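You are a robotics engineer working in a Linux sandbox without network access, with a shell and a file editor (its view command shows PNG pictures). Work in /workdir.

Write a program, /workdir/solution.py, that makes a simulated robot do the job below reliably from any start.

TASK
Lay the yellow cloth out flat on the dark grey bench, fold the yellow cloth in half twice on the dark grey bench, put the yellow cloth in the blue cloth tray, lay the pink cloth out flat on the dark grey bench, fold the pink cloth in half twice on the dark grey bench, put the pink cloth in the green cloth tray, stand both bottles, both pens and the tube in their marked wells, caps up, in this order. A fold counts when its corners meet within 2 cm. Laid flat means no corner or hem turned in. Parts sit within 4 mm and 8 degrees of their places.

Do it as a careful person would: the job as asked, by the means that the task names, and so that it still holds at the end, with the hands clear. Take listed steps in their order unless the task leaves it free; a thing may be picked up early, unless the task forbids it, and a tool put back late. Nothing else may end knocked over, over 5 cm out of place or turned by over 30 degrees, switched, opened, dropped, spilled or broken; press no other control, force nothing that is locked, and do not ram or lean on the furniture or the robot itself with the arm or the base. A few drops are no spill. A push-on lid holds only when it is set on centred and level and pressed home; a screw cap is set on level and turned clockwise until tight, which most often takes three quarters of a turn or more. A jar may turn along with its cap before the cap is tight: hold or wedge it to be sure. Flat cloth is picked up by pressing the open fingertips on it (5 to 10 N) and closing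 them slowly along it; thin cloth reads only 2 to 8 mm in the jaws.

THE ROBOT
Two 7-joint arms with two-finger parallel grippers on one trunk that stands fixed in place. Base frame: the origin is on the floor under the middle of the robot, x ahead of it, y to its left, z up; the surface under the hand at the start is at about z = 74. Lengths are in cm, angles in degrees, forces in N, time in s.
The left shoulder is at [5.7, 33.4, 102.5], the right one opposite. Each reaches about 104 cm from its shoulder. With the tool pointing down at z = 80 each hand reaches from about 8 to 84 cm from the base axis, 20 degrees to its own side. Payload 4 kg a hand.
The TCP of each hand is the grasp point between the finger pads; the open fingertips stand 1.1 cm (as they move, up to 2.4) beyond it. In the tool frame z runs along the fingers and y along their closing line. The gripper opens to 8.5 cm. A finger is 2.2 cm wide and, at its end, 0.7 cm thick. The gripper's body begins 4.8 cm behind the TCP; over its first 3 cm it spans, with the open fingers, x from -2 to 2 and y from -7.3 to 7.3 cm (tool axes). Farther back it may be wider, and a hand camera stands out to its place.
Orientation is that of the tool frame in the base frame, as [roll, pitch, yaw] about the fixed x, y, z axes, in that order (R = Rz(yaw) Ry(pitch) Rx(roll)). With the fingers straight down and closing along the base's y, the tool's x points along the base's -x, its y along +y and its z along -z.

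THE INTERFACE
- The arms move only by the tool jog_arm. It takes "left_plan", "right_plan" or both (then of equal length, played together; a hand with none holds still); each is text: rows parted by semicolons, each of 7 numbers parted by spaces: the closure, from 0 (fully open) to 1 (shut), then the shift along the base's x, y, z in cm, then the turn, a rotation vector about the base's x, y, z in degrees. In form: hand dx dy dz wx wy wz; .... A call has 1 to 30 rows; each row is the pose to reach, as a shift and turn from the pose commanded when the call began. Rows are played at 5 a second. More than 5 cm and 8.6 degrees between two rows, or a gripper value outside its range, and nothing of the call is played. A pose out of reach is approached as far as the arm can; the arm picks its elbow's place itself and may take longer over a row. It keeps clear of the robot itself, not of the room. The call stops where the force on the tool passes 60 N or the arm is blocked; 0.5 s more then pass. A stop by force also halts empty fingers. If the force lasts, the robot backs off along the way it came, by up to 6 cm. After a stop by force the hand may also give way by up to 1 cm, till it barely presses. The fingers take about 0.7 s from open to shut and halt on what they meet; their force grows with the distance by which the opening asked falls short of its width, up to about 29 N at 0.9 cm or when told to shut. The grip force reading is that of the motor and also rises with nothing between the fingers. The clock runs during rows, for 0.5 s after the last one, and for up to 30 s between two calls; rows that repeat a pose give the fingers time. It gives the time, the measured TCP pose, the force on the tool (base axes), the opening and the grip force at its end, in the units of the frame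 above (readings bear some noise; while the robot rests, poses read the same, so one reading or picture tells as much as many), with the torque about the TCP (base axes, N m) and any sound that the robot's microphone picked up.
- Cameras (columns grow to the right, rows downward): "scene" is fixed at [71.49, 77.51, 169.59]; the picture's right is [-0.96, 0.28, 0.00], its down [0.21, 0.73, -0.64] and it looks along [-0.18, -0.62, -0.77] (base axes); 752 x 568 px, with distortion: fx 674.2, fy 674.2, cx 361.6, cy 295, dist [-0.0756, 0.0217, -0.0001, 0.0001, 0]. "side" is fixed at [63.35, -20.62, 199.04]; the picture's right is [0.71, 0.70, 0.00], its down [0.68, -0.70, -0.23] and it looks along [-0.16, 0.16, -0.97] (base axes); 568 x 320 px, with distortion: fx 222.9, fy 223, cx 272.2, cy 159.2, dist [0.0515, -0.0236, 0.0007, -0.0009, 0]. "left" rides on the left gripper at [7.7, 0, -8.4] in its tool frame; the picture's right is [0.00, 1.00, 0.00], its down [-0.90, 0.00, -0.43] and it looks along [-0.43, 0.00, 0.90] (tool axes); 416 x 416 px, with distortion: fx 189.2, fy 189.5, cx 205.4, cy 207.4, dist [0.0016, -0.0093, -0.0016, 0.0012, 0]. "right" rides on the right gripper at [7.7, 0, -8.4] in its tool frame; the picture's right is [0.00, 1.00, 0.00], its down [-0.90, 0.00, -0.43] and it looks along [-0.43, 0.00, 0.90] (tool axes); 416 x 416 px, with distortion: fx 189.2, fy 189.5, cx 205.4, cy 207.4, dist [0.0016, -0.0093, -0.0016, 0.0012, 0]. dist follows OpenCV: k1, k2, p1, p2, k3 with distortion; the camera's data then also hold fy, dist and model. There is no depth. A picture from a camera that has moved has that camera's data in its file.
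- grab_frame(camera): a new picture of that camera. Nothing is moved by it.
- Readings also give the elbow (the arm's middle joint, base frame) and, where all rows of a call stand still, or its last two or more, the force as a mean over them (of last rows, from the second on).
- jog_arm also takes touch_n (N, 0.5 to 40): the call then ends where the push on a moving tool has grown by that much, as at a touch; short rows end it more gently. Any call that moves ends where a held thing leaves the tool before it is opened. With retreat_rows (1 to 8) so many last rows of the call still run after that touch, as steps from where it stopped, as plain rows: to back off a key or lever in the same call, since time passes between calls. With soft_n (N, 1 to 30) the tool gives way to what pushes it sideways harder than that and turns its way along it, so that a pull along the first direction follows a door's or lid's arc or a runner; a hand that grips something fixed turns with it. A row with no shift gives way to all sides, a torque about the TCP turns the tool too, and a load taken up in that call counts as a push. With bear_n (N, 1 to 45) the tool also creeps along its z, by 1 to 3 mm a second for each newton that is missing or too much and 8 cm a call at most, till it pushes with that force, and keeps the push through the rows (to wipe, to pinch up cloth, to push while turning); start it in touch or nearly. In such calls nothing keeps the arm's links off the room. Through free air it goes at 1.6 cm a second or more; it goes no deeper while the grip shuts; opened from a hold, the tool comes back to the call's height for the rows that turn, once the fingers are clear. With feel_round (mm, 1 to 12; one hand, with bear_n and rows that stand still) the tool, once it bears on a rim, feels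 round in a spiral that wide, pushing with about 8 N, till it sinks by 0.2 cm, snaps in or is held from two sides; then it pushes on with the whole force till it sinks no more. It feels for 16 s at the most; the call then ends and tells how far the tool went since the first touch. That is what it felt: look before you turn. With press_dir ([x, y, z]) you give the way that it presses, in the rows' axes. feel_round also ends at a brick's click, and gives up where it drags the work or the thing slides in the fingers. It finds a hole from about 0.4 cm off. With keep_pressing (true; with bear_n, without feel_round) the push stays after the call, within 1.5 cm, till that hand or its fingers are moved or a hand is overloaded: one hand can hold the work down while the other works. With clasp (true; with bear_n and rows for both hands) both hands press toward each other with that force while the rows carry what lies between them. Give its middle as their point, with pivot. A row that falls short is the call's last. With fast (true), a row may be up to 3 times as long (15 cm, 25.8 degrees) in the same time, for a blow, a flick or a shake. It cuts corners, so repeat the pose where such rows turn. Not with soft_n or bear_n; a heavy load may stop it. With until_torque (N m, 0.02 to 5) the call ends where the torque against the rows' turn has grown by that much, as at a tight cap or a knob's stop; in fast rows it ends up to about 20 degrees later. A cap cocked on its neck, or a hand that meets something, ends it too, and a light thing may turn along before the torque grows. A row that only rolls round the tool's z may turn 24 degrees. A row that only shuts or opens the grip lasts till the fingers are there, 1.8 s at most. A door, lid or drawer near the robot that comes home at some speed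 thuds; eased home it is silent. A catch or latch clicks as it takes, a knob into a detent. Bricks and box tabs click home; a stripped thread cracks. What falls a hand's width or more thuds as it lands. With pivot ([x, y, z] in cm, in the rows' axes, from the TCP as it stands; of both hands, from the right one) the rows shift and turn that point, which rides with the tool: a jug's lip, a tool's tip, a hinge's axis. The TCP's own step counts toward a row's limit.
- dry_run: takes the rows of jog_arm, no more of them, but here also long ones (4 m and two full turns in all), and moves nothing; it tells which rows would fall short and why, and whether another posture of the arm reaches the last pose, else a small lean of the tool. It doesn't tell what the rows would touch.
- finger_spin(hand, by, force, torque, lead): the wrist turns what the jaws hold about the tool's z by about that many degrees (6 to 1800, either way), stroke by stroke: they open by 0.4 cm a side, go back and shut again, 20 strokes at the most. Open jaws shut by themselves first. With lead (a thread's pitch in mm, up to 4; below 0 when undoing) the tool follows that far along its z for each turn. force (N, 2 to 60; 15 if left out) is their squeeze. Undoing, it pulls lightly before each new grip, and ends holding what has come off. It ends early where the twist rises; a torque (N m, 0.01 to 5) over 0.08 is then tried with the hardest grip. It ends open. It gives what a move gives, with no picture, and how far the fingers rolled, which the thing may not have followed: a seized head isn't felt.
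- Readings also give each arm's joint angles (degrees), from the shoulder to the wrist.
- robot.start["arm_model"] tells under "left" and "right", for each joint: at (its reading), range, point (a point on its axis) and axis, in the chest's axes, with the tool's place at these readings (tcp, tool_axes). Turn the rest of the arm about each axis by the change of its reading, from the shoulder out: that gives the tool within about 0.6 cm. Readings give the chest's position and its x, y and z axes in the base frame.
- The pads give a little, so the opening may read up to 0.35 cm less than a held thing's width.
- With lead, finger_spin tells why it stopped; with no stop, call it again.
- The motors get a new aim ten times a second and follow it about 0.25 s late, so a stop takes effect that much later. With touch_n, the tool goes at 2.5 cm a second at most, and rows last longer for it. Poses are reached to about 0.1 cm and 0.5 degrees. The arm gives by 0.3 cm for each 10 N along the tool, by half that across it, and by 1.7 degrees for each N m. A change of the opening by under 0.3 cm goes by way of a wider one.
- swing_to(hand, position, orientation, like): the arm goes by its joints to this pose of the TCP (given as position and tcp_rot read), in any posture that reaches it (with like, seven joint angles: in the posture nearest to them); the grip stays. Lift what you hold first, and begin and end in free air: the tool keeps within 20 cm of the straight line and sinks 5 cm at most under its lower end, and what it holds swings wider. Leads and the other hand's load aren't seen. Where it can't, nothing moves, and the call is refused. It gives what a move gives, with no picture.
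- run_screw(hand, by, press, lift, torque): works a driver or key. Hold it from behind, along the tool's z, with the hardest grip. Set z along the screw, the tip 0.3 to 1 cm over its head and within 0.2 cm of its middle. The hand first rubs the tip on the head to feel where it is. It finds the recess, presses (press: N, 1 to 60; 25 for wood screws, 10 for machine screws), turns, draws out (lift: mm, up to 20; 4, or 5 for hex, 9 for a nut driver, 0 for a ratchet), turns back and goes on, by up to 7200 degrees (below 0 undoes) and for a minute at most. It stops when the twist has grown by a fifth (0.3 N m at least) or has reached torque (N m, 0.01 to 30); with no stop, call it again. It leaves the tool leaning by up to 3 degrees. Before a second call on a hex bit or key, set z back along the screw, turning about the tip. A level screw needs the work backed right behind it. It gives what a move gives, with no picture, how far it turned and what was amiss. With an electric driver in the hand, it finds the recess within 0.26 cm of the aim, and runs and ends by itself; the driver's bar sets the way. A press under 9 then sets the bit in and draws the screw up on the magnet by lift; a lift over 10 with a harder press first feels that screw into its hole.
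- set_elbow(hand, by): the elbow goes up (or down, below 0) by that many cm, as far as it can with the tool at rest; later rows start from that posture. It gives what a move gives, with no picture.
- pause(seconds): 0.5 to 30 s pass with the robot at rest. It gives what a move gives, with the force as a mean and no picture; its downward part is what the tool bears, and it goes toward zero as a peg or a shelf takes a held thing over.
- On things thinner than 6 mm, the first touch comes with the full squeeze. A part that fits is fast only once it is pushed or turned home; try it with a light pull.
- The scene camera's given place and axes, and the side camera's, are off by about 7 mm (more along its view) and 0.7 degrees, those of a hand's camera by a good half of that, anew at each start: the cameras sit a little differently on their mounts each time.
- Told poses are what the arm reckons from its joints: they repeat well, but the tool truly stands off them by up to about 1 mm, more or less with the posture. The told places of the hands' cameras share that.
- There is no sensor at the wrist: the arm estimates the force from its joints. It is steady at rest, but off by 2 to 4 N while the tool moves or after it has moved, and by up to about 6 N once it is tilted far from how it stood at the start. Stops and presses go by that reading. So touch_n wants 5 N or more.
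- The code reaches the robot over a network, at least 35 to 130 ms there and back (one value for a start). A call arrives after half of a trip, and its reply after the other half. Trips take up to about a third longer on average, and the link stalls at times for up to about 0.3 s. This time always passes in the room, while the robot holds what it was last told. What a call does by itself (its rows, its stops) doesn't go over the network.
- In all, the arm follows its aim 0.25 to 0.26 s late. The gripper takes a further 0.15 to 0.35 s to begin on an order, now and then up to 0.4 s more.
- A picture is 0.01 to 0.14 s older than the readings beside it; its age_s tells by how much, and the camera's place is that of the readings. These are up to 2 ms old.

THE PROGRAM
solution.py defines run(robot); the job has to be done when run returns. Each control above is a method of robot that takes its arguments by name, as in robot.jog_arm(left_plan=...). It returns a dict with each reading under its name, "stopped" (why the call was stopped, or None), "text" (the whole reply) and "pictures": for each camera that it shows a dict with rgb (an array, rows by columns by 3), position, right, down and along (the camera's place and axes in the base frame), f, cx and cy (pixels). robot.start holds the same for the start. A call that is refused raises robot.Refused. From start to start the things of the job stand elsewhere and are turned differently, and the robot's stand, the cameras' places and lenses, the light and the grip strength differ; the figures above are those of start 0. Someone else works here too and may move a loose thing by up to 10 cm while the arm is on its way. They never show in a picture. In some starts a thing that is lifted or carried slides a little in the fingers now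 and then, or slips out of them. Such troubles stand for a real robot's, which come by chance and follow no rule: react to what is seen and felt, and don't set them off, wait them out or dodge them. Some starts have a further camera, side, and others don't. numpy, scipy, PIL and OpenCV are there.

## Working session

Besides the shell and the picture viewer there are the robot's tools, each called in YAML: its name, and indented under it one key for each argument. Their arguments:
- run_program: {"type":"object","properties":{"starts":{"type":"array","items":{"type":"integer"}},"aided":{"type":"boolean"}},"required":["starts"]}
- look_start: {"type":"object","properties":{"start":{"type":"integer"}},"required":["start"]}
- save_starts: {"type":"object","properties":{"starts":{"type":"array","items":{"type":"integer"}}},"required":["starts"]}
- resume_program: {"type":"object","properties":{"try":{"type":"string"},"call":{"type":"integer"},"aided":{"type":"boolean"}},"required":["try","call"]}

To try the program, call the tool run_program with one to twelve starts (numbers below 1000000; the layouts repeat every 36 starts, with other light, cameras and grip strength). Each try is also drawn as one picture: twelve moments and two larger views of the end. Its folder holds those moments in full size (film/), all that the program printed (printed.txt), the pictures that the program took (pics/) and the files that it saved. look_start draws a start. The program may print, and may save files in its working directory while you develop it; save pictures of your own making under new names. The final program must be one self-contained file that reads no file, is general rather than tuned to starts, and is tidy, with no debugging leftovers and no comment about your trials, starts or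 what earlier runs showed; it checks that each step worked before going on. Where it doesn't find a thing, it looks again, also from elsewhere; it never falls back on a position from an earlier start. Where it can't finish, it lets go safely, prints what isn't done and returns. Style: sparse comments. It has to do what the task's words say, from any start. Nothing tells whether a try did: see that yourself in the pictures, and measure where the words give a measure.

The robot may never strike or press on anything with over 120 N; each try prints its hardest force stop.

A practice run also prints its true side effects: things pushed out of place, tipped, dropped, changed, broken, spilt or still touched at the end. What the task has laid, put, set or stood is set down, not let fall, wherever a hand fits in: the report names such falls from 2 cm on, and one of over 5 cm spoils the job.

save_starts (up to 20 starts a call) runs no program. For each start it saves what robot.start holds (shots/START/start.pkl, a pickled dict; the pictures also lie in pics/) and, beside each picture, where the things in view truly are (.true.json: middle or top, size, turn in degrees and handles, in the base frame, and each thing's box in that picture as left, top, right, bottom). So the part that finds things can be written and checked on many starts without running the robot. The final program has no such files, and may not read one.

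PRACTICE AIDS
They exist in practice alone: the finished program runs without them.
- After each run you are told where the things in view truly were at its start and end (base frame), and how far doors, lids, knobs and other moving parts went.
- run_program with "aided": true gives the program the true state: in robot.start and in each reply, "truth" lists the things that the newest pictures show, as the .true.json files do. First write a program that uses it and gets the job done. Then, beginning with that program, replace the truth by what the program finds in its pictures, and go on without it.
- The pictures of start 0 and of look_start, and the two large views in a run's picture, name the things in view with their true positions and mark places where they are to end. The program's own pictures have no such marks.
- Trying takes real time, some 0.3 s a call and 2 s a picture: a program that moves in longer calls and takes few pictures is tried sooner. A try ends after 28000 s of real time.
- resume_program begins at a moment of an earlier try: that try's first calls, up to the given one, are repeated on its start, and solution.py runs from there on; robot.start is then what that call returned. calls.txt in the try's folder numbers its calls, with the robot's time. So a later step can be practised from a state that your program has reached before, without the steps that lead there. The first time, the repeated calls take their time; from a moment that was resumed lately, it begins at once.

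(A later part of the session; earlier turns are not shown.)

```bash
cd /workdir; cat src/40_cloth.py
```

```text
# ---------------------------------------------------------------- cloth handling

PINCH = 6.0
YAWS = (-12, 258)
HIGH = BENCH + 13
SMOOTH = 0.09
FROM_HEM, FROM_SIDE = 3.9, 1.8
PRESS = {"bear_n": 8, "press_dir": [0, 0, -1]}
Spot = namedtuple("Spot", "xy closings flat")


def tip_length(width):
    return float(np.interp(width, [0, 3.2, 5, 6, JAW], [2.57, 2.5, 2.25, 2.05, 1.2]))


def touching(xy, yaw, lean, width, level=BENCH):
    """The pose whose fingertips just touch the level at xy."""
    angle = math.radians(norm(lean))
    tip = tip_length(width)
    z = level + tip * math.cos(angle) + 1.1 * math.sin(angle)
    return pose(at(xy - tip * math.sin(angle) * unit(lean), z), yaw, lean, closure(width))


def yaw_range(hand):
    return sorted(SIDE[hand] * y for y in YAWS)


def yaws_for(hand, closing):
    low, high = yaw_range(hand)
    return np.arange(low + (bearing(closing) - 90 - low) % 180, high, 180)


def turned(poses, angle, middle=None):
    """The hands turned as one about their middle, and moved to another."""
    own = np.mean([q.p for q in poses.values()], axis=0)
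    spin = Rotation.from_euler("z", angle, degrees=True).as_matrix()
    return {h: q.but(p=(own if middle is None else middle) + spin @ ((q.p - own) * [1, 1, 0]), lean=spin[:2, :2] @ q.lean,
                     yaw=float(np.clip(q.yaw + angle, *yaw_range(h)))) for h, q in poses.items()}


def line_of(poses):
    return (poses["left"].p - poses["right"].p)[:2]


class Cloths:
    """Flattening and folding in the free part of the bench beside the trays."""

    def __init__(self, rig, centre):
        self.rig, self.centre = rig, centre
        self.obstacles = np.zeros((0, 4))
        self.random = np.random.default_rng(0)
        self.variant = self.flats = self.quick = 0  #D

    def observe(self, colour, around=None, z=BENCH + 0.2):
        around = self.centre if around is None else around
        patch = None
        for attempt, shift in enumerate([(0, 0), (0, 0), (14, 0), (0, 16), (0, -16)]):
            middle = patch.middle if patch and attempt < 3 else around + shift
            yaws = {h: 180 * SIDE[h] if attempt else self.rig.pose(h).yaw for h in HANDS}
            self.rig.travel({h: reaching(h, pose(at(middle + [0, 12.5 * SIDE[h]], BENCH + 33), yaws[h])) for h in HANDS})
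            try:
                patch = Patch([self.rig.look(h) for h in HANDS], colour, z)
            except Trouble:
                continue
            self.report(patch, colour)  #D
            if patch.whole or attempt >= 2:
                return patch
        raise Trouble(f"the {colour} cloth was not found")

    def report(self, patch, colour):  #D
        t = self.rig.thing(colour + " cloth")  #D
        c = np.array(t["own_corners"]) if t else np.zeros((4, 3))  #D
        log("SEEN", colour, "area %.0f" % patch.area, np.round(patch.sides, 1), "dent", patch.dent, "whole" if patch.whole else "CUT", "FLAT" if patch.flat else "", "TRUE", t and t["lies_open"], t and t["top_z"], np.round(np.linalg.norm(c - np.roll(c, -1, 0), axis=1), 1), "at", c.tolist())  #D
        pickle.dump((self.rig.calls, colour, patch.rim, c), open("seen.pkl", "ab"))  #D

    # ---- choosing grips

    def grip_options(self, hand, spot):
        """Ways to put the open fingertips on a spot, with what each costs."""
        options = []
        leans = range(-32, 33, 8) if spot.flat else range(-48, 49, 8)
        for rank, closing in enumerate(spot.closings):
            for yaw, lean in itertools.product(yaws_for(hand, closing), leans):
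                q = touching(spot.xy, yaw, lean * across(closing), PINCH)
                if in_reach(hand, q) and in_reach(hand, q.shifted([0, 0, 5])) and gap(q.spheres(), self.obstacles) > 0.7:
                    options.append((0.4 * rank + abs(lean) / 14 + abs(yaw - 146 * SIDE[hand]) / 110, q))
        return sorted(options, key=lambda option: option[0])[:24]

    def pair_plan(self, spots, goal):
        """The cheapest poses for both hands that stay clear of each other, also while their line turns to the goal."""
        turn = wrap(goal - bearing(spots["left"].xy - spots["right"].xy))
        if abs(turn) > 115:
            return math.inf, None
        options = [[(cost + abs(q.yaw + turn - np.clip(q.yaw + turn, *yaw_range(h))) / 20, q)
                    for cost, q in self.grip_options(h, spots[h])] for h in HANDS]
        pairs = [(a + b, {"left": p, "right": q}) for (a, p), (b, q) in itertools.product(*options)]
        for cost, plan in sorted(pairs, key=lambda pair: pair[0]):
            if all(gap(*(q.spheres() for q in turned(plan, part * turn).values())) > 0.8 for part in (0, 0.5, 1)):
                return cost + abs(turn) / 90, plan
        return math.inf, None

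    def best_pair(self, candidates):
        """Poses and spots for the cheapest of (cost, spot, spot) that the hands can do."""
        least, best = math.inf, (None, None)
        for cost, a, b in sorted(candidates, key=lambda c: c[0])[:16]:
            for spots in ({"left": a, "right": b}, {"left": b, "right": a}):
                if cost + 0.5 < least:
                    effort, plan = self.pair_plan(spots, 90)
                    if cost + effort / 2 < least:
                        least, best = cost + effort / 2, (plan, spots)
        return best

    @staticmethod
    def fold_spot(patch, xy):
        over = bearing(patch.over_creases(xy))
        return Spot(xy, [heading(over + a) for a in (0, 30, -30, 60, -60, 90)], False)

    @staticmethod
    def hem_spot(patch, xy, inward):
        """A spot for a flat pinch across a hem, if the cloth is smooth there and both fingers are on it."""
        xy = xy + FROM_HEM * inward
        if patch.roughness(xy) < SMOOTH and patch.sample(patch.depth, [xy + 3.3 * inward, xy - 2.8 * inward]).min() > 0.3:
            return Spot(xy, [inward], True)
        return None

    def hem_grips(self, patch):
        """Pairs of spots at both ends of a whole hem."""
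        for a, b in itertools.permutations(patch.corners, 2):
            along = unit(b.xy - a.xy)
            length = norm(b.xy - a.xy)
            if CLOTH - 2 < length < CLOTH + 1.5 and a.edges[0] @ along > 0.95 and b.edges[1] @ along < -0.95:
                inward = across(along) * np.sign(across(along) @ a.edges[1])
                spots = [self.hem_spot(patch, xy, inward) for xy in (a.xy + FROM_SIDE * along, b.xy - FROM_SIDE * along)]
                if all(spots):
                    yield abs(length - CLOTH) + 15 * sum(patch.roughness(s.xy) for s in spots), *spots

    def corner_grips(self, patch):
        """Pairs of a spot at a free corner and one far along its hem."""
        for corner, side in itertools.product(patch.corners, (0, 1)):
            along = corner.edges[side]
            turn = np.sign(across(along) @ corner.edges[1 - side])
            first = self.hem_spot(patch, corner.xy + FROM_SIDE * along, turn * across(along))
            points = patch.walk(corner.index, 1 - 2 * side)
            apart = np.linalg.norm(points - corner.xy, axis=1)
            for distance in np.arange(min(25.5, apart.max() - 0.5), 13, -1.5) if first else ():
                xy = points[np.argmax(apart > distance)]
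                inward = turn * across(unit(xy - corner.xy))
                cost = 0.25 * (26 - distance) + 15 * patch.roughness(first.xy) + self.random.uniform(0, 0.5)
                second = distance < corner.runs[side] - 1 and self.hem_spot(patch, xy, inward)
                if second:
                    yield cost, first, second
                elif patch.sample(patch.depth, xy + 3 * inward) > 1.2:
                    yield cost + 1.2 + 0.4 * max(0, distance - corner.runs[side]), first, self.fold_spot(patch, xy + 3 * inward)

    def heap_grips(self, patch):
        """Pairs of spots on the folds, far apart and to one side of the cloth."""
        ring = MAP_CORNER + CELL * outline(patch.depth > min(2.8, 0.7 * patch.depth.max()))
        spots = [self.fold_spot(patch, xy) for xy in ring[::10]]
        for a, b in itertools.combinations(spots, 2):
            apart = norm(a.xy - b.xy)
            aside = abs((patch.middle - a.xy) @ across(unit(b.xy - a.xy)))
            if apart > 11.5:
                yield 0.25 * max(0, 20 - apart) - 0.25 * aside + self.random.uniform(0, 1), a, b

    # ---- moves

    def holds(self, hand):
        return self.rig.grip[hand] > 0.9 and self.rig.width(hand) > 0.09

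    def hover(self, plan):
        self.rig.travel({h: reaching(h, q.but(p=at(q.p, HIGH))) for h, q in plan.items()})

    def tighten(self, hands):
        weak = [h for h in hands if self.holds(h) and self.rig.now[h + "_grip_force"] < 14]
        if weak:
            self.rig.play({h: [self.rig.pose(h).but(grip=g) for g in (0.948, 1.0, 1.0)] for h in weak})

    def shut(self, hands, **options):
        rig = self.rig
        if self.quick:  #D
            grips = [*np.linspace(closure(PINCH), 0.985, 17)[1:], 0.985, 0.985, 0.948, 0.948, 0.948, 1.0, 1.0, 1.0, 1.0]  #D
            rig.play({h: [rig.pose(h).but(grip=g).shifted(at(0.06 * (i % 2) * heading(rig.pose(h).yaw), 0)) for i, g in enumerate(grips)] for h in hands}, **options)  #D
            return self.tighten(hands)  #D
        grips = [*np.linspace(closure(PINCH), 0.985, 10 if options else 5)[1:], 0.948, 1.0]
        rig.play({h: [rig.pose(h).but(grip=g) for g in grips] for h in hands}, **options)
        self.tighten(hands)

    def pinch(self, plan):
        """Presses the open fingertips on flat cloth and draws them shut."""
        rig = self.rig
        rig.move({h: [q.shifted([0, 0, 4]), q.shifted([0, 0, 0.7])] for h, q in plan.items()})
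        rig.play({h: [rig.pose(h)] * 6 for h in plan}, **PRESS)
        self.shut(plan, **PRESS)

    def pluck(self, plan, heights):
        """Takes only the topmost folds, so that no pile is crushed; goes deeper while the fingers stay empty."""
        rig = self.rig
        for height in heights:
            rig.move({h: [rig.pose(h).but(grip=q.grip), q.shifted([0, 0, 6]), q.shifted([0, 0, height])] for h, q in plan.items()})
            self.shut(plan)
            rig.move({h: rig.pose(h).shifted([0, 0, 3.5]) for h in plan}, step=2)
            plan = {h: q for h, q in plan.items() if not self.holds(h)}
            if not plan:
                return
        rig.play({h: [rig.pose(h).but(grip=q.grip)] * 2 for h, q in plan.items()})
        self.pinch(plan)

    def take(self, patch, plan, spots):
        self.hover(plan)
        flat = {h: q for h, q in plan.items() if spots[h].flat}
        if flat:
            self.pinch(flat)
        if len(flat) < len(plan) and all(self.holds(h) for h in flat):
            self.pluck({h: q for h, q in plan.items() if h not in flat}, (3.0, 1.9, 0.9)[patch.area > 290:])
        return all(self.holds(h) for h in plan)

    def carry(self, ways, step=3.0):
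        """Moves hands that hold the cloth; tells whether they all still do."""
        stopped = self.rig.move({h: [reaching(h, q) for q in way] for h, way in ways.items()}, step=step)
        return not stopped and all(self.holds(h) for h in ways)

    def rise(self, hands):
        self.rig.move({h: reaching(h, self.rig.pose(h).but(p=at(self.rig.pose(h).p, max(HIGH, self.rig.pose(h).p[2])))) for h in hands})

    def let_go(self, hands):
        """Lays down what the hands hold, along a slope toward the middle of the free space; opens them and rises."""
        rig = self.rig
        held = [rig.pose(h).p for h in hands if self.holds(h)]
        if held and held[0][2] > BENCH + 8:
            drop = held[0][2] - BENCH - 6.5
            slope = [np.sign(self.centre[0] - held[0][0]) * min(drop, 24), 0, -drop]
            rig.move({h: reaching(h, rig.pose(h).shifted(slope)) for h in hands}, step=3)
        rig.play({h: [rig.pose(h).but(grip=closure(3))] * 3 for h in hands})
        self.rise(hands)

    def spread(self, hands, way, lean=0, drag=0):
        """Sets the fingertips down and opens them along the cloth, which draws the pinched ridge flat."""
        rig = self.rig
        rig.play({h: [rig.pose(h)] * 5 for h in hands}, **PRESS)

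        def opened(q, width):
            angle, tip = math.radians(lean * width / PINCH), tip_length(width)
            ahead = width + 0.7 + tip * math.sin(angle) - (width / 2 + 0.7) * math.cos(angle)
            up = tip * math.cos(angle) + (width / 2 + 0.5) * math.sin(angle) - tip_length(0) - 0.25
            return q.but(p=q.p + at(ahead * way, up), lean=-math.degrees(angle) * way, grip=closure(width))

        rig.play({h: [opened(rig.pose(h), width) for width in [*np.linspace(0, PINCH, 9)[1:], PINCH, PINCH]] for h in hands})
        if lean:
            rig.move({h: rig.pose(h).shifted(at(drag * way, 0)) for h in hands}, step=1, **PRESS)
        elif drag:
            rig.move({h: [rig.pose(h).shifted([0, 0, 2.5]), rig.pose(h).shifted(at(1.2 * way, 3.5)).but(grip=closure(1.5)),
                          rig.pose(h).shifted(at(2.4 * way, 3.5)).but(grip=1.0), rig.pose(h).shifted(at(2.4 * way, 1.3)).but(grip=1.0)]
                      for h in hands}, step=1)
            rig.play({h: [rig.pose(h)] * 5 for h in hands}, **PRESS)
            rig.move({h: rig.pose(h).shifted(at(drag * way, 0)) for h in hands}, step=1, **PRESS)
        for _ in range(2):
            if not rig.move({h: rig.pose(h).but(p=at(rig.pose(h).p, BENCH + 8), grip=min(rig.grip[h], 0.85)) for h in hands}):
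                break

    def trail(self, hand, patch, start, end):
        """Lifts the cloth by one hand and lays it down from start to end."""
        inner = MAP_CORNER + CELL * np.argwhere(patch.depth > 0.75 * patch.depth.max())
        spots = [self.fold_spot(patch, xy) for xy in [inner.mean(0), *self.random.choice(inner, 5)]]
        choices = [(cost + 0.4 * rank, q, spot) for rank, spot in enumerate(spots) for cost, q in self.grip_options(hand, spot)[:1]]
        if not choices:
            raise Trouble("a cloth is out of reach")
        _, q, spot = min(choices, key=lambda choice: choice[0])
        self.rig.travel({OTHER[hand]: resting(OTHER[hand])})
        if self.take(patch, {hand: q}, {hand: spot}):
            q = self.rig.pose(hand)
            way = [q.but(p=at(q.p, BENCH + 14))]
            way += [q.but(p=at(xy, BENCH + z), lean=(0, 0)) for xy, z in ((q.p, 34), (start, 34), (end, 6.5))]
            self.carry({hand: way}, step=3.5)
        self.let_go([hand])

    def hang(self, bulk, start, goal):
        """Peels the cloth off the bench and takes both hands to start, their line turned to the goal."""
        poses = {h: self.rig.pose(h) for h in HANDS}
        turn = wrap(goal - bearing(line_of(poses)))
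        middle = (poses["left"].p + poses["right"].p)[:2] / 2
        peeled = at(middle + 0.8 * bulk, BENCH + 14)
        stages = [turned(poses, 0, peeled)]
        for part in np.linspace(0, 1, 2 + int(abs(turn) / 25))[1:]:
            stages.append(turned(poses, part * turn, at(peeled + part * (start - peeled), peeled[2] + part ** 0.5 * (start[2] - peeled[2]))))
        return stages[-1] if self.carry({h: [stage[h] for stage in stages] for h in HANDS}, step=3.5) else None

    def lay(self, patch, whole_hem):
        """Hangs the cloth between both hands, draws it taut and lays it down along x."""
        rig = self.rig
        line = line_of({h: rig.pose(h) for h in HANDS})
        bulk = float((patch.middle - rig.pose("left").p[:2]) @ across(unit(line)))
        way = np.array([1.0 if bulk > 0 else -1.0, 0.0])
        path = [(-25, 26.5), (-3, 6), (2, 6)] if whole_hem else [(-21, 32), (5, 6.5), (11, 6.5)]
        back, lean, drag = [(2.5, 13, 7), (2.5, 0, 7), (1.0, 13, 6), (1.0, 0, 6), (0, 0, 5)][self.variant % 5]
        poses = self.hang(bulk * across(unit(line)), at(self.centre + path[0][0] * way, BENCH + path[0][1]), 90)
        if not poses:
            return
        room = max((CLOTH - 2 if whole_hem else 34) - norm(line), 1)
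        rig.move({h: rig.pose(h).shifted([0, SIDE[h] * room / 2, 0]) for h in HANDS}, step=0.5, touch_n=5)
        half = min(norm(line_of({h: rig.pose(h) for h in HANDS})) / 2 - 0.25, 15.5)
        log("LAY whole", whole_hem, "way", way[0], "span", norm(line), "taut", 2 * half + 0.5, "variant", (back, lean, drag))  #D
        ways = {h: [poses[h].but(p=at(self.centre + d * way + [0, SIDE[h] * half], BENCH + z)) for d, z in path] for h in HANDS}
        if whole_hem:
            self.variant += 1  #D
            for h in HANDS:
                ways[h][-1] = ways[h][-1].but(lean=(0, 0))
                ways[h].append(ways[h][-1].shifted(at(-back * way, -3.0)))
        if self.carry(ways) and whole_hem:
            self.spread(HANDS, way, lean, drag)

    # ---- steps

    def flatten(self, colour, around):
        """Lays the cloth down by the best two spots, again and again, till its outline is the full square."""
        patch = self.observe(colour, around)
        for _ in range(ROUNDS):
            self.flats += patch.flat  #D
            if patch.flat and self.flats > 1:
                return patch
            for grips in (self.hem_grips, self.corner_grips, self.heap_grips):
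                plan, spots = self.best_pair(grips(patch))
                if plan:
                    break
            log("ROUND", grips.__name__, plan and [(np.round(spots[h].xy, 1).tolist(), spots[h].flat) for h in HANDS])  #D
            if not plan:
                hand = "left" if patch.middle[1] > 0 else "right"
                self.trail(hand, patch, self.centre + [10, -12 * SIDE[hand]], self.centre + [-4, 12 * SIDE[hand]])
            else:
                if self.take(patch, plan, spots):
                    self.lay(patch, grips == self.hem_grips)
                if any(self.rig.grip[h] > 0.9 for h in HANDS):
                    self.let_go(HANDS)
            patch = self.observe(colour)
        if not patch.flat:
            raise Trouble(f"the {colour} cloth would not lie flat")
        return patch

    def fold(self, patch, first):
        """Lifts the cloth along a middle line and lays the two hanging halves down together."""
        quad = patch.quad
        middles = (quad + np.roll(quad, -1, 0)) / 2
        lines = [(middles[k], middles[k + 2]) for k in (0, 1)]
        a, b = min(lines, key=lambda line: abs(unit(line[1] - line[0])[0]) if first else norm(line[1] - line[0]))
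        along = unit(b - a)
        inset = FROM_SIDE if first else (norm(b - a) - 10.4) / 2
        ends = [Spot(xy, [across(along)], True) for xy in (a + inset * along, b - inset * along)]
        way = np.array([1.0, 0.0] if first else [0.0, -1.0])
        middle = np.array([48.0, self.centre[1] + 2]) if first else patch.middle
        choices = [(*self.pair_plan(spots, goal), spots, goal) for goal in ([90] if first else [0, 180])
                   for spots in (dict(zip(HANDS, ends)), dict(zip(HANDS, ends[::-1])))]
        _, plan, spots, goal = min(choices, key=lambda choice: choice[0])
        log("FOLD", first, goal, plan and [(np.round(q.p, 1).tolist(), round(q.yaw), np.round(q.lean).tolist()) for q in plan.values()])  #D
        if plan and self.take(patch, plan, spots):
            poses = self.hang(np.zeros(2), at(middle - 9 * way, BENCH + 17), goal)
            path = [(12, -11.7), (16, -13.4)]
            if poses and self.carry({h: [q.shifted(at(d * way, z)) for d, z in path] for h, q in poses.items()}, step=2):
                self.rig.move({h: self.rig.pose(h).but(grip=closure(3)) for h in HANDS}, hold=2)
                self.rig.move({h: [self.rig.pose(h).shifted(at(2 * way, z)) for z in (3, 8)] for h in HANDS})
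        if any(self.rig.grip[h] > 0.9 for h in HANDS):
            self.let_go(HANDS)
        return middle

    def put_in(self, patch, tray):
        """Takes the folded cloth by its last fold and lays it in the tray."""
        rig, hand = self.rig, "right"
        middles = (patch.quad + np.roll(patch.quad, -1, 0)) / 2
        k = int(np.argmin(middles[:, 1]))
        inward = unit(middles[k - 2] - middles[k])
        spot = Spot(middles[k] + FROM_HEM * inward, [inward], True)
        way = min((unit(edge) for edge in tray - np.roll(tray, 1, 0)), key=lambda edge: edge[1])
        turn = wrap(bearing(way) - bearing(-inward))
        options = self.grip_options(hand, spot)
        rig.travel({"left": resting("left")})
        if options and self.take(patch, {hand: options[0][1]}, {hand: spot}):
            q = rig.pose(hand)
            path = [(-11, 13.5), (-2, 5.2), (1, 5), (0, 3.9)]
            ways = [q.but(p=at(q.p[:2] + 3 * inward, BENCH + 13.5))]
            ways += [q.but(p=at(tray.mean(0) + d * way, BENCH + z), yaw=q.yaw + turn, lean=(0, 0)) for d, z in path]
            if self.carry({hand: ways}, step=2.5):
                self.spread([hand], way)
        if rig.grip[hand] > 0.9:
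            self.let_go([hand])
ROUNDS = 7  #D
```

```bash
cd /workdir; cat src/50_find.py
```

```text
# ---------------------------------------------------------------- finding the trays and the kit

UP = np.array([0.0, 0.0, 1.0])
BLOCK_HALF, BLOCK_TOP, WELL_FLOOR = np.array([8.5, 5.5]), BENCH + 3, BENCH + 0.5
Part = namedtuple("Part", "colour radius low high")
Kind = namedtuple("Kind", "name body cap well")
# Wells are given along the block's long and short side; each has a label in its thing's colour.
KIT = [
    Kind("alcohol bottle", Part("white", 1.8, 0, 7.0), Part("blue", 0.85, 7.0, 9.4), (-5.4, 2.55)),
    Kind("cleaner bottle", Part("red", 1.55, 0, 7.7), Part("white", 1.1, 7.7, 9.5), (0.25, 2.55)),
    Kind("flux pen", Part("orange", 0.8, 0, 10.0), Part("black", 0.8, 10.0, 12.5), (-2.65, -2.6)),
    Kind("oil pen", Part("blue", 0.8, 0, 10.0), Part("black", 0.8, 10.0, 12.5), (3.1, -2.6)),
    Kind("swab tube", Part("green", 1.3, 0, 7.2), Part("white", 1.3, 7.2, 8.2), (5.7, 2.55)),
]
PLAY = 0.12
LIKELY = 0.3


def find_tray(views, colour):
    """Corners of the tray's rim."""
    shade = blend(views, [v.shade(colour) for v in views], BENCH + 2.5)[0]
    for mask in itertools.islice(blobs(shade > 0), 4):
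        box = cv2.minAreaRect((MAP_CORNER + CELL * outline(mask)).astype(np.float32))
        if 18 < min(box[1]) and max(box[1]) < 22.5:
            return cv2.boxPoints(box).astype(float)
    return None


class Block(namedtuple("Block", "x y yaw")):
    @property
    def middle(self):
        return np.array([self.x, self.y])

    def place(self, local):
        return self.middle + np.asarray(local) @ [heading(self.yaw), heading(self.yaw + 90)]

    def covers(self, xy):
        return bool((np.abs([heading(self.yaw), heading(self.yaw + 90)] @ (xy - self.middle)) < BLOCK_HALF).all())

    def spheres(self):
        grid = np.stack(np.meshgrid(np.linspace(-7.2, 7.2, 11), np.linspace(-4.2, 4.2, 7)), -1).reshape(-1, 2)
        return np.array([(*xy, BLOCK_TOP - 1.4, 1.5) for xy in self.place(grid)])


def find_block(views, empty):
    """The block's rough place, from its white top, its coloured labels and its empty wells."""
    white, seen = blend(views, [v.shade("white") for v in views], BLOCK_TOP)
    white = cv2.resize((white * seen).astype(np.float32), None, fx=0.5, fy=0.5, interpolation=cv2.INTER_AREA)
    offsets = (np.moveaxis(np.indices((61, 61)), 0, -1) - 30) * 2 * CELL
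    best = 0.4, None
    for yaw in range(0, 360, 4):
        local = offsets @ np.array([heading(yaw), heading(yaw + 90)]).T
        outside = (np.abs(local) - BLOCK_HALF).max(-1)
        pattern = np.where(outside < 0, 1.0, -1.0 * (outside < 1.2))
        for kind in KIT:
            pattern[np.linalg.norm(local - kind.well, axis=-1) < kind.body.radius] = -3 * (kind in empty)
            if kind.body.colour != "white":
                pattern[(np.abs(local - kind.well + [0, kind.body.radius + 0.8]) < [2.0, 0.45]).all(-1)] = -1.5
        fit = cv2.filter2D(white, -1, (pattern / np.abs(pattern).sum()).astype(np.float32), borderType=cv2.BORDER_CONSTANT)
        if fit.max() > best[0]:
            best = fit.max(), Block(*MAP_CORNER + CELL * (2 * np.array(np.unravel_index(fit.argmax(), fit.shape)) + 0.5), yaw)
    log("block", best[1] and np.array(best[1]), float(best[0]))  #D
    return best[1]


def well_pixel(view, kind, near):
    """Where the picture shows the middle of an empty well's rim, if it is within 1 cm of near."""
    grid = (np.moveaxis(np.indices((141, 141)), 0, -1) - 70) * 0.05
    light, seen = view.read(np.log(view.hsv[..., 2] + 0.3), np.dstack([near + grid, np.full(grid.shape[:2], BLOCK_TOP)]))
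    beyond = np.linalg.norm(grid[20:-20, 20:-20], axis=-1) - kind.body.radius - PLAY
    rim = beyond * np.exp(-(beyond / 0.2) ** 2)
    rim = np.where(rim > 0, rim / rim[rim > 0].sum(), -rim / rim[rim < 0].sum()).astype(np.float32)
    fit = cv2.matchTemplate(light, rim, cv2.TM_CCORR)
    if fit.max() < 0.22 or not seen[np.linalg.norm(grid, axis=-1) < kind.body.radius + 0.6].all():
        return None
    peak = np.maximum(fit - 0.85 * fit.max(), 0)
    return view.project(at(near + (peak[..., None] * grid[50:-50, 50:-50]).sum((0, 1)) / peak.sum(), BLOCK_TOP))


def fit_block(views, block, empty, mount, remount):
    """The block's exact place from the rims of its wells; with remount, the camera's offset is refined too."""
    marks = [(view, kind, well_pixel(view, kind, block.place(kind.well))) for view in views for kind in empty]
    marks = [mark for mark in marks if mark[2] is not None]
    if len(marks) < max(1, len(views) * len(empty) * 0.6):
        return None, mount
    start = np.array([*block, *mount])

    def misses(guess):
        for view in views:
            view.remount(guess[3:])
        gaps = [view.on_level(pixel, BLOCK_TOP)[0] - Block(*guess[:3]).place(kind.well) for view, kind, pixel in marks]
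        return np.concatenate([*gaps, (guess - start) * [0.002, 0.002, 0.01, *[0.06 if remount else 10] * 6]])

    best = least_squares(misses, start, loss="soft_l1", f_scale=0.06).x
    log("wells", len(marks), "block", best[:3], "mount", best[3:], "misses", np.round(misses(best)[:-9], 2))  #D
    return Block(*best[:3]), best[3:]


def beyond_hull(points, window):
    """How far each pixel of the window lies outside the points' convex hull."""
    hull = cv2.convexHull(points.reshape(-1, 2).astype(np.float32))[:, 0]
    normals = (np.roll(hull, -1, 0) - hull)[:, ::-1] * np.float32([1, -1])
    normals /= np.linalg.norm(normals, axis=1, keepdims=True) + 1e-6
    pixels = np.moveaxis(np.mgrid[window][::-1], 0, -1).astype(np.float32)
    return (pixels @ normals.T - np.sum(hull * normals, 1)).max(-1)


class Item(namedtuple("Item", "kind foot axis")):
    @property
    def standing(self):
        return self.axis[2] > 0.7

    @property
    def middle(self):
        return self.foot + self.axis * self.kind.cap.high / 2

    def spheres(self):
        radius = self.kind.body.radius
        return np.array([(*(self.foot + h * self.axis), radius + 0.1) for h in np.linspace(radius, self.kind.cap.high - 0.7 * radius, 8)])

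    def likeness(self, views):
        """How well the views show the body, the cap and a margin of another colour, each from -1 to 1."""
        parts = self.kind.body, self.kind.cap
        side = unit(np.cross(self.axis, [1, 0, 0] if self.standing else UP))
        ring = np.array([heading(a) for a in range(0, 360, 20)]) @ [side, np.cross(self.axis, side)]
        sunk = (BLOCK_TOP - WELL_FLOOR) * (self.standing and self.foot[2] > BENCH + 0.3)
        ends = [[self.foot + max(h, sunk) * self.axis + part.radius * ring for h in (part.low, part.high)] for part in parts]
        sums = np.zeros((3, 2))
        for view in views:
            distance = float((self.middle - view.place) @ view.axes[:, 2])
            rims = view.project(ends)
            margin = 0.6 * view.focal[0] / max(distance, 1)
            low = np.maximum(np.floor(rims.min((0, 1, 2)) - margin - 1), 0).astype(int)
            high = np.minimum(np.ceil(rims.max((0, 1, 2)) + margin + 2), view.rgb.shape[1::-1]).astype(int)
            if distance < 7 or (high <= low).any():
                continue
            window = np.s_[low[1]:high[1], low[0]:high[0]]
            outside = [beyond_hull(rim, window) for rim in rims]
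            covers = [np.clip(0.5 - d, 0, 1) for d in outside]
            front = int((view.place - self.foot) @ self.axis > parts[1].low)
            covers[1 - front] *= 1 - covers[front]
            covers.append(np.clip(0.5 + margin - np.minimum(*outside), 0, 1) * (1 - sum(covers)))
            fits = [view.shade(part.colour)[window] for part in parts]
            fits.append(-np.max([fit for fit, part in zip(fits, parts) if not (sunk and part.colour == "white")], axis=0))
            for k, part in enumerate(parts):
                if part.colour == "white" and self.standing:  # upright white is as grey as the bench
                    covers[k] *= np.clip(0.5 - beyond_hull(rims[k, 1], window), 0, 1)
            sums += [((cover * fit)[view.clear[window]].sum(), cover[view.clear[window]].sum()) for cover, fit in zip(covers, fits)]
        return sums[:, 0] / (sums[:, 1] + 12)

    def refined(self, views):
        """The likeliest place nearby, and how likely it is."""
        def varied(change):
            if self.standing:
                return self._replace(foot=self.foot + at(change, 0))
            axis = at(heading(bearing(self.axis) + 10 * change[2]), 0)
            return self._replace(foot=self.middle + at(change, 0) - axis * self.kind.cap.high / 2, axis=axis)

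        count = 2 if self.standing else 3
        simplex = np.vstack([np.full(count, -0.25), 0.6 * np.eye(count)])
        best = minimize(lambda change: -varied(change).likeness(views).sum(), np.zeros(count), method="Nelder-Mead",
                        options={"initial_simplex": simplex, "xatol": 0.01, "fatol": 1e-3, "maxfev": 90})
        item = varied(best.x)
        fits = item.likeness(views)
        return item, float(min(fits.mean(), fits.min() + 0.7))


def guesses(kind, view):
    """Places where the thing would stand or lie, if a spot of its colours in the view were it."""
    radius = kind.body.radius
    for part in (kind.body, kind.cap):
        height = part.high if part.colour == "white" else (part.low + part.high) / 2
        mask = cv2.morphologyEx(((view.shade(part.colour) > 0) & view.clear).astype(np.uint8), cv2.MORPH_CLOSE, np.ones((3, 3)))
        for blob in itertools.islice(blobs(mask), 10 * (part.colour != "black")):
            pixels = np.argwhere(blob)[:, ::-1]
            if len(pixels) < 8 or view.rays(pixels)[:, 2].max() > -0.2:
                continue
            flat = view.on_level(pixels, BENCH + radius)
            spread, axes = np.linalg.eigh(np.cov(flat.T))
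            if spread[0] < 4 and spread[1] < 40:
                yield Item(kind, at(view.on_level(pixels.mean(0), BENCH + height)[0], BENCH), UP)
                for turn in (0, 180) if part is kind.body else ():
                    along = heading(bearing(axes[:, 1]) + turn)
                    yield Item(kind, at(flat.mean(0) - part.high / 2 * along, BENCH + radius), at(along, 0))


def find_item(kind, views, block):
    """The thing as it stands or lies on the bench; None if the views don't show it."""
    found = [item for view in views for item in guesses(kind, view) if not (block and block.covers(item.middle[:2]))]
    found.sort(key=lambda item: -item.likeness(views)[:2].sum())
    item, fit = max((item.refined(views) for item in found[:4]), key=lambda result: result[1], default=(None, 0))
    log("find", kind.name, item and np.round(item.middle, 2), item and np.round(item.axis, 2), fit, item and item.likeness(views))  #D
    return item if fit > LIKELY else None
```

```bash
cd /workdir; cat src/60_kit.py src/80_job.py dev/x4.py dev/kits.py; cat dev/build.py
```

```text
# ---------------------------------------------------------------- the kit

KIT_YAWS = range(-15, 286, 15)
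Grip = namedtuple("Grip", "height yaw tilt end_yaw end_tilt")


def grip_pose(item, grip):
    """The open hand round the thing; it leans only about its closing line, so that the pads lie along the thing."""
    width = 2 * item.kind.body.radius
    if item.standing:
        q = pose(np.zeros(3), grip.yaw, grip.tilt * heading(grip.yaw))
        q = q.but(p=item.foot + grip.height * UP - q.axes[:, 2])
    else:
        yaw = wrap(bearing(item.axis), grip.yaw, 180)
        q = touching((item.foot + grip.height * item.axis)[:2], yaw, grip.tilt * heading(yaw), width, BENCH + max(0.15, width / 2 - 1.2))
    return q.but(grip=closure(width + 2.4))


def end_pose(item, grip, foot):
    """The hand with the thing's foot at its new place."""
    start = grip_pose(item, grip)
    yaw = start.yaw + grip.end_yaw - grip.yaw if grip.end_tilt == grip.tilt and not item.standing else grip.end_yaw
    q = pose(np.zeros(3), yaw, grip.end_tilt * heading(yaw), closure(2 * item.kind.body.radius + 1.2))
    return q.but(p=foot - q.axes @ start.axes.T @ (item.foot - start.p))


class Kit:
    """The bottles, the pens and the tube, all handled by the left hand."""

    hand = "left"

    def __init__(self, rig):
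        self.rig = rig
        self.block, self.measured = None, False
        self.items, self.placed = {}, []

    @property
    def empty(self):
        return [kind for kind in KIT if kind not in self.placed]

    def in_well(self, kind):
        return Item(kind, at(self.block.place(kind.well), WELL_FLOOR), UP)

    def obstacles(self, but=None):
        things = [self.in_well(kind) if kind in self.placed else self.items.get(kind) for kind in KIT if kind is not but]
        return np.concatenate([thing.spheres() for thing in [self.block, *things] if thing] + [np.zeros((0, 4))])

    def raised(self, q, load=0.0):
        """The pose, high enough for the hand and a load that hangs so far below it to pass over the kit."""
        top = max([BENCH + 9.5] + [WELL_FLOOR + kind.cap.high for kind in self.placed])
        under = max(load, (q.p[2] - q.spheres()[:, 2] + q.spheres()[:, 3]).max())
        return q.but(p=at(q.p, max(q.p[2], top + 1.5 + under)))

    def way_to(self, q, load=0.0):
        here = self.rig.pose(self.hand)
        ends = [self.raised(here, load), self.raised(q, load)]
        return [reaching(self.hand, end.but(p=at(end.p, max(e.p[2] for e in ends)))) for end in ends] + [q]

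    def go(self, q, load=0.0):
        way = self.way_to(q, load)
        if self.rig.move({self.hand: way}) and not (load and self.rig.width(self.hand) < 0.5):
            self.rig.travel({self.hand: way[1]})
            self.rig.travel({self.hand: q})

    # ---- looking

    def view_of(self, xy, yaw, height, load=0.0):
        """A picture from about straight above a place."""
        q = pose(at(xy + 7.7 * heading(yaw), BENCH + height), yaw, grip=self.rig.grip[self.hand] if load else 0)
        self.go(reaching(self.hand, q), load)
        return self.rig.look(self.hand)

    def search(self, find, last=None):
        """Looks from place after place, first round where it last was, till find gives something for the views."""
        places = [(46, 22, 170), (46, 40, 120), (66, 36, 200), (66, 16, 150), (34, 30, 200), (44, 2, 120)]
        views = []
        for x, y, yaw in ([] if last is None else [(*last[:2], 150)]) + places:
            views.append(self.view_of(np.array([x, y]), yaw, 30))
            found = find(views)
            if found:
                return found
        return None

    def locate(self, kind, views=(), last=None):
        item = find_item(kind, views, self.block) or self.search(lambda views: find_item(kind, views, self.block), last)
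        if not item:
            raise Trouble(f"the {kind.name} was not found")
        self.items[kind] = item

    def locate_all(self, views):
        self.block = find_block(views, self.empty) or self.search(lambda views: find_block(views, self.empty))
        if not self.block:
            raise Trouble("the kit block was not found")
        for kind in KIT:
            self.locate(kind, views)

    def measure(self, load=0.0):
        """Finds the block's exact place; the first time from two sides, which also trues the camera."""
        rig, hand = self.rig, self.hand
        for attempt in range(3):
            near = float(np.clip(rig.pose(hand).yaw, 110, 230)) if attempt == 0 else 100 + 50 * attempt
            views = [self.view_of(self.block.middle, yaw, 20 + 6 * attempt + load, load) for yaw in ([near] if self.measured else [75, 250])]
            for rough in (self.block, None):
                rough = rough or find_block(views, self.empty)
                block, mount = fit_block(views, rough, self.empty, rig.mount[hand], not self.measured) if rough else (None, None)
                if block:
                    self.block, rig.mount[hand], self.measured = block, mount, True
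                    log("TRUE block", rig.thing("kit block") and [rig.thing("kit block")[k] for k in ("centre", "yaw")])  #D
                    return views
        raise Trouble("the wells were not found")

    # ---- choosing a grip

    def crowding(self, q, obstacles):
        spheres = q.spheres()
        room = min(gap(spheres, obstacles), (spheres[10:, 2] - spheres[10:, 3]).min() - BENCH)
        return math.inf if room < -0.3 else 4 * max(0, 1.2 - room) ** 2

    def grips(self, item, foot, upright):
        """The ways to take the thing and to set it down, cheapest first."""
        obstacles = self.obstacles(but=item.kind)
        if item.standing:
            starts = [(yaw, tilt, tilt) for tilt in range(-40, 41, 10) for yaw in KIT_YAWS]
        else:
            yaws = [yaw for yaw in bearing(item.axis) + np.arange(-360, 541, 180) if KIT_YAWS[0] - 20 < yaw < KIT_YAWS[-1] + 15]
            starts = [(yaw, -side * tilt, side * (90 * upright - tilt)) for yaw in yaws for tilt in (45, 38, 30, 20, 10, 0)
                      for side in [np.sign(heading(yaw) @ item.axis[:2])]]

        heights = (6.0, 8.5, 11.0) if item.kind.cap.high > 12 else (5.7, 6.8)

        def cost(q):
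            if not (in_reach(self.hand, q) and in_reach(self.hand, self.raised(q, 7))):
                return math.inf
            return self.crowding(q, obstacles) + norm(q.lean) / 25 + (abs(q.yaw - 146) / 110) ** 2 + max(0, 34 - norm(q.wrist - SHOULDER[self.hand])) / 6

        found, ends = [], {}
        for height, (yaw, tilt, end_tilt) in itertools.product(heights, starts):
            first = cost(grip_pose(item, Grip(height, yaw, tilt, 0, 0))) + 0.25 * (height - heights[0])
            for end_yaw in (KIT_YAWS if upright else [yaw]) if first < math.inf else ():
                grip, end = Grip(height, yaw, tilt, end_yaw, end_tilt), (height, end_yaw, end_tilt)
                if end not in ends:
                    ends[end] = cost(end_pose(item, grip, foot))
                found.append((first + ends[end] + abs(end_yaw - yaw) / 150, grip))
        self.costs = sorted(found)[:1]  #D
        return [grip for total, grip in sorted(found) if total < math.inf]

    def plan(self, item, foot, upright):
        tried = []
        for grip in self.grips(item, foot, upright):
            if all(np.abs(np.subtract(grip, other))[1:].sum() > 25 for other in tried):
                start, end = grip_pose(item, grip), end_pose(item, grip, foot)
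                if self.rig.can_follow(self.hand, self.way_to(start) + [self.raised(start, 9), reaching(self.hand, self.raised(end, 9)), end]):
                    log("GRIP", item.kind.name, np.array(grip, float), "tried", len(tried))  #D
                    return grip
                tried.append(grip)
                if len(tried) > 40:
                    break
        raise Trouble(f"the hand has no way to take the {item.kind.name}")

    # ---- moves

    def holds(self, kind):
        return -0.6 < self.rig.width(self.hand) - 2 * kind.body.radius < 0.3

    def release(self, kind):
        rig, hand = self.rig, self.hand
        rig.play({hand: [rig.pose(hand).but(grip=closure(2 * kind.body.radius + 1.2))] * 3})
        rig.move({hand: reaching(hand, self.raised(rig.pose(hand)))}, step=3)

    def pick(self, kind, foot, upright):
        """Looks again from just above the thing, grips it and lifts it; gives the grip."""
        rig, hand = self.rig, self.hand
        for _ in range(6):
            item = self.items[kind]
            grip = self.plan(item, foot, upright)
            self.go(grip_pose(item, grip).shifted([0, 0, 7]))
            view = rig.look(hand)
            seen, fit = item.refined([view])
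            log("LOOK", kind.name, seen.middle, seen.axis, fit, seen.likeness([view]), "TRUE", rig.thing(kind.name) and [rig.thing(kind.name)[k] for k in ("centre", "yaw", "tilt")])  #D
            if fit < LIKELY:
                self.locate(kind, [view], item.middle)
                continue
            self.items[kind] = seen
            if norm(seen.foot - item.foot) > 0.9:
                continue
            q = grip_pose(seen, grip)
            if not rig.move({hand: [q.shifted([0, 0, 4]), q]}, step=1.2):
                rig.play({hand: [q.but(grip=g) for g in np.linspace(q.grip, 1, 6)[1:]]})
                if self.holds(kind):
                    rig.move({hand: self.raised(q, 7).but(grip=1.0)}, step=2.5)
                    if self.holds(kind):
                        return grip
            self.release(kind)
            self.locate(kind, last=item.middle)
        raise Trouble(f"the {kind.name} could not be picked up")

    def set_down(self, kind, q):
        """Lowers the thing till it touches the bench and lets go."""
        self.go(q.but(grip=1.0).shifted([0, 0, 1.5]), load=9)
        if self.holds(kind):
            self.rig.move({self.hand: q.but(grip=1.0).shifted([0, 0, -0.1])}, step=0.4, touch_n=7)
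        self.release(kind)

    def insert(self, kind, q):
        """Lowers the thing into its well, feeling for the hole if it meets the rim; tells whether it is in."""
        rig, hand = self.rig, self.hand
        rim = BLOCK_TOP - WELL_FLOOR

        def height():
            return rig.pose(hand).p[2] - q.p[2]

        q = q.but(grip=1.0)
        self.go(reaching(hand, self.raised(q, q.p[2] - WELL_FLOOR)), load=9)
        if rig.move({hand: q.shifted([0, 0, rim + 1.5])}, step=1, touch_n=9):
            return False
        rig.call("grab_frame", camera=hand); t = rig.thing(kind.name); log("HOVER", kind.name, "well", self.block.place(kind.well), "expect z", WELL_FLOOR + rim + 1.5 + kind.cap.high / 2, "TRUE", t and [t[k] for k in ("centre", "yaw", "tilt")])  #D
        if not self.holds(kind):
            return False
        if rig.move({hand: q.shifted([0, 0, rim - 0.8])}, step=0.3, touch_n=7) and height() > rim - 0.6:
            rig.play({hand: [rig.pose(hand)] * 3}, bear_n=9, feel_round=5, press_dir=[0, 0, -1])
        if height() < rim - 0.3 and self.holds(kind):
            rig.move({hand: rig.pose(hand).but(p=at(rig.pose(hand).p, q.p[2] - 0.2))}, step=0.4, touch_n=8)
        log("INSERT", kind.name, "height", height(), "off", (rig.pose(hand).p - q.p)[:2])  #D
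        return height() < 0.9 and self.holds(kind)

    # ---- steps

    def move_aside(self, kind, foot):
        for _ in range(3):
            item = self.items[kind]
            grip = self.pick(kind, foot, item.standing)
            item = self.items[kind]
            self.set_down(kind, end_pose(item, grip, foot))
            view = self.view_of(item._replace(foot=foot).middle[:2] - [4, 0], 150, 22)
            self.items[kind], fit = item._replace(foot=foot).refined([view])
            if fit > LIKELY:
                return
            self.locate(kind, [view], foot)
        raise Trouble(f"the {kind.name} could not be moved aside")

    def stand(self, kind):
        for _ in range(5):
            self.measure()
            grip = self.pick(kind, self.in_well(kind).foot, True)
            item = self.items[kind]
            for attempt in range(3):
                inserted = self.insert(kind, end_pose(item, grip, self.in_well(kind).foot))
                if inserted or not self.holds(kind) or attempt == 2:
                    break
                self.measure(load=9)
            if self.holds(kind) and not inserted:
                self.set_down(kind, grip_pose(item, grip))
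                continue
            self.placed.append(kind)
            self.release(kind)
            if self.stands(kind):
                return
            self.placed.pop()
            self.locate(kind)
        raise Trouble(f"the {kind.name} would not go into its well")

    def stands(self, kind):
        """Whether the thing's coloured part is seen where it would be in its well."""
        coloured = int(kind.body.colour == "white")
        for yaw in (150, 90, 230, 30):
            view = self.view_of(self.block.place(kind.well) + 9 * heading(yaw + 180), yaw, 22)
            fit = self.in_well(kind).likeness([view])
            log("STANDS", kind.name, fit, "TRUE", self.rig.thing(kind.name) and [self.rig.thing(kind.name)[k] for k in ("centre", "tilt")])  #D
            if fit[coloured] > 0:
                return True
        return False


# ---------------------------------------------------------------- the job

def survey(rig):
    """Looks over the bench with both hands and calibrates their cameras on the way."""
    views = [View(rig.robot.start["pictures"][h], h, rig.mount[h]) for h in HANDS if h in rig.robot.start["pictures"]]
    for x, y, yaw, lean in ((42, 14, 60, 0), (57, 22, 160, 20), (44, 36, 235, 0)):
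        rig.travel({h: reaching(h, pose([x, y * SIDE[h], BENCH + 32], yaw * SIDE[h], (lean, 0))) for h in HANDS})
        views += [rig.look(h) for h in HANDS]
    for h in HANDS:
        rig.mount[h] = calibrate([v for v in views if v.hand == h])
    pickle.dump([(v.hand, v.picture) for v in views], open("views.pkl", "wb"))  #D
    return views


def free_place(item, others, edge, box):
    """The nearest place for the thing's foot beyond the edge and clear of the others, within a box known to be bench."""
    best = math.inf, None
    for xy in itertools.product(*(np.arange(low + 2, high - 2, 1.5) for low, high in zip(*box))):
        moved = item._replace(foot=item.foot + at(xy - item.middle[:2], 0))
        spheres = moved.spheres()
        if spheres[:, 1].min() > edge + 1 and spheres[:, 1].max() < box[1][1]:
            cost = 0.1 * norm(moved.foot - item.foot) + max(0, 5 - gap(spheres, others)) ** 2 + 0.2 * max(0, 34 - xy[0], xy[0] - 66)
            best = min(best, (cost, moved.foot), key=lambda place: place[0])
    return best[1]


class Job:
    def __init__(self, rig):
        self.rig = rig
        views = survey(rig)
        self.trays = {colour: find_tray(views, colour) for colour in ("blue", "green")}
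        self.heaps = {colour: Patch(views, colour, BENCH + 1) for colour in ("yellow", "pink")}
        self.kit = Kit(rig)
        self.kit.locate_all(views)
        rims = np.concatenate(list(self.trays.values()))
        self.cloths = Cloths(rig, np.array([max(46, rims[:, 0].min() + 14), rims[:, 1].max() + 17.5]))
        log("zone", self.cloths.centre)  #D

    def clear_kit(self):
        """Moves the bottles and pens that are in the cloths' way farther left."""
        kit = self.kit
        cloth = np.array([(*xy, BENCH + 2, 0.5) for heap in self.heaps.values() for xy in heap.rim[::6]])
        known = np.concatenate([kit.obstacles()[:, :2], cloth[:, :2], *self.trays.values()])
        for kind in sorted(KIT, key=lambda kind: not kit.items[kind].standing):
            item = kit.items[kind]
            edge = self.cloths.centre[1] + (20.5 if item.standing else 16.5)
            if item.spheres()[:, 1].min() < edge:
                foot = free_place(item, np.concatenate([kit.obstacles(but=kind), cloth]), edge, (known.min(0), known.max(0)))
                log("ASIDE", kind.name, item.foot, foot)  #D
                if foot is not None:
                    kit.move_aside(kind, foot)
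        self.cloths.obstacles = kit.obstacles()

    def park(self, colour):
        """Takes a cloth to the far side of the bench, out of the other's way."""
        centre = self.cloths.centre
        patch = self.cloths.observe(colour, self.heaps[colour].middle, BENCH + 1)
        room = min([8, *(y - centre[1] - 9 for x, y in self.heaps["yellow"].rim if x > centre[0] + 22)])
        self.cloths.trail("right", patch, centre + [33, max(room, -4)], centre + [33, -8])

def run(robot):
    rig = Rig(robot)
    key = tuple(rig.thing("yellow cloth")["centre"][:2])
    layout = min(LAYOUTS, key=lambda s: norm(np.subtract(LAYOUTS[s], key)))
    try:
        job = Job(rig)
        if layout in KITS:
            job.rig.travel({"right": resting("right")})
            job.clear_kit()
            for kind in KIT:
                job.kit.stand(kind)
            print("kit done", rig.now["clock"])
            return
        c = job.cloths
        c.variant, c.quick = layout, layout % 2
        job.clear_kit()
        job.park("pink")
        patch = c.flatten("yellow", job.heaps["yellow"].middle)
        print("flat at", rig.calls, rig.now["clock"])
        patch = c.observe("yellow", c.fold(patch, True))
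        patch = c.observe("yellow", c.fold(patch, False))
        c.put_in(patch, job.trays["blue"])
        rig.travel({"right": reaching("right", pose(at(job.trays["blue"].mean(0) - [7, 0], 100), -180))})
        c.report(Patch([rig.look("right")], "yellow", 75), "yellow")
    except Trouble as e:
        print(e)
KITS = {3, 8, 12}
import sys,glob,re
# build.py [final] [extra files...] -> solution.py
args=sys.argv[1:]
final='final' in args
extra=[a for a in args if a!='final']
txt=''.join(open(f).read() for f in sorted(glob.glob('/workdir/src/*.py')))
for f in extra: txt+='\n'+open(f).read()
if final:
    txt=''.join(l for l in txt.splitlines(True) if not l.rstrip().endswith('#D'))
    txt=re.sub(r'\n{4,}','\n\n\n',txt).rstrip()+'\n'
compile(txt,'solution.py','exec')
open('/workdir/solution.py','w').write(txt)
```

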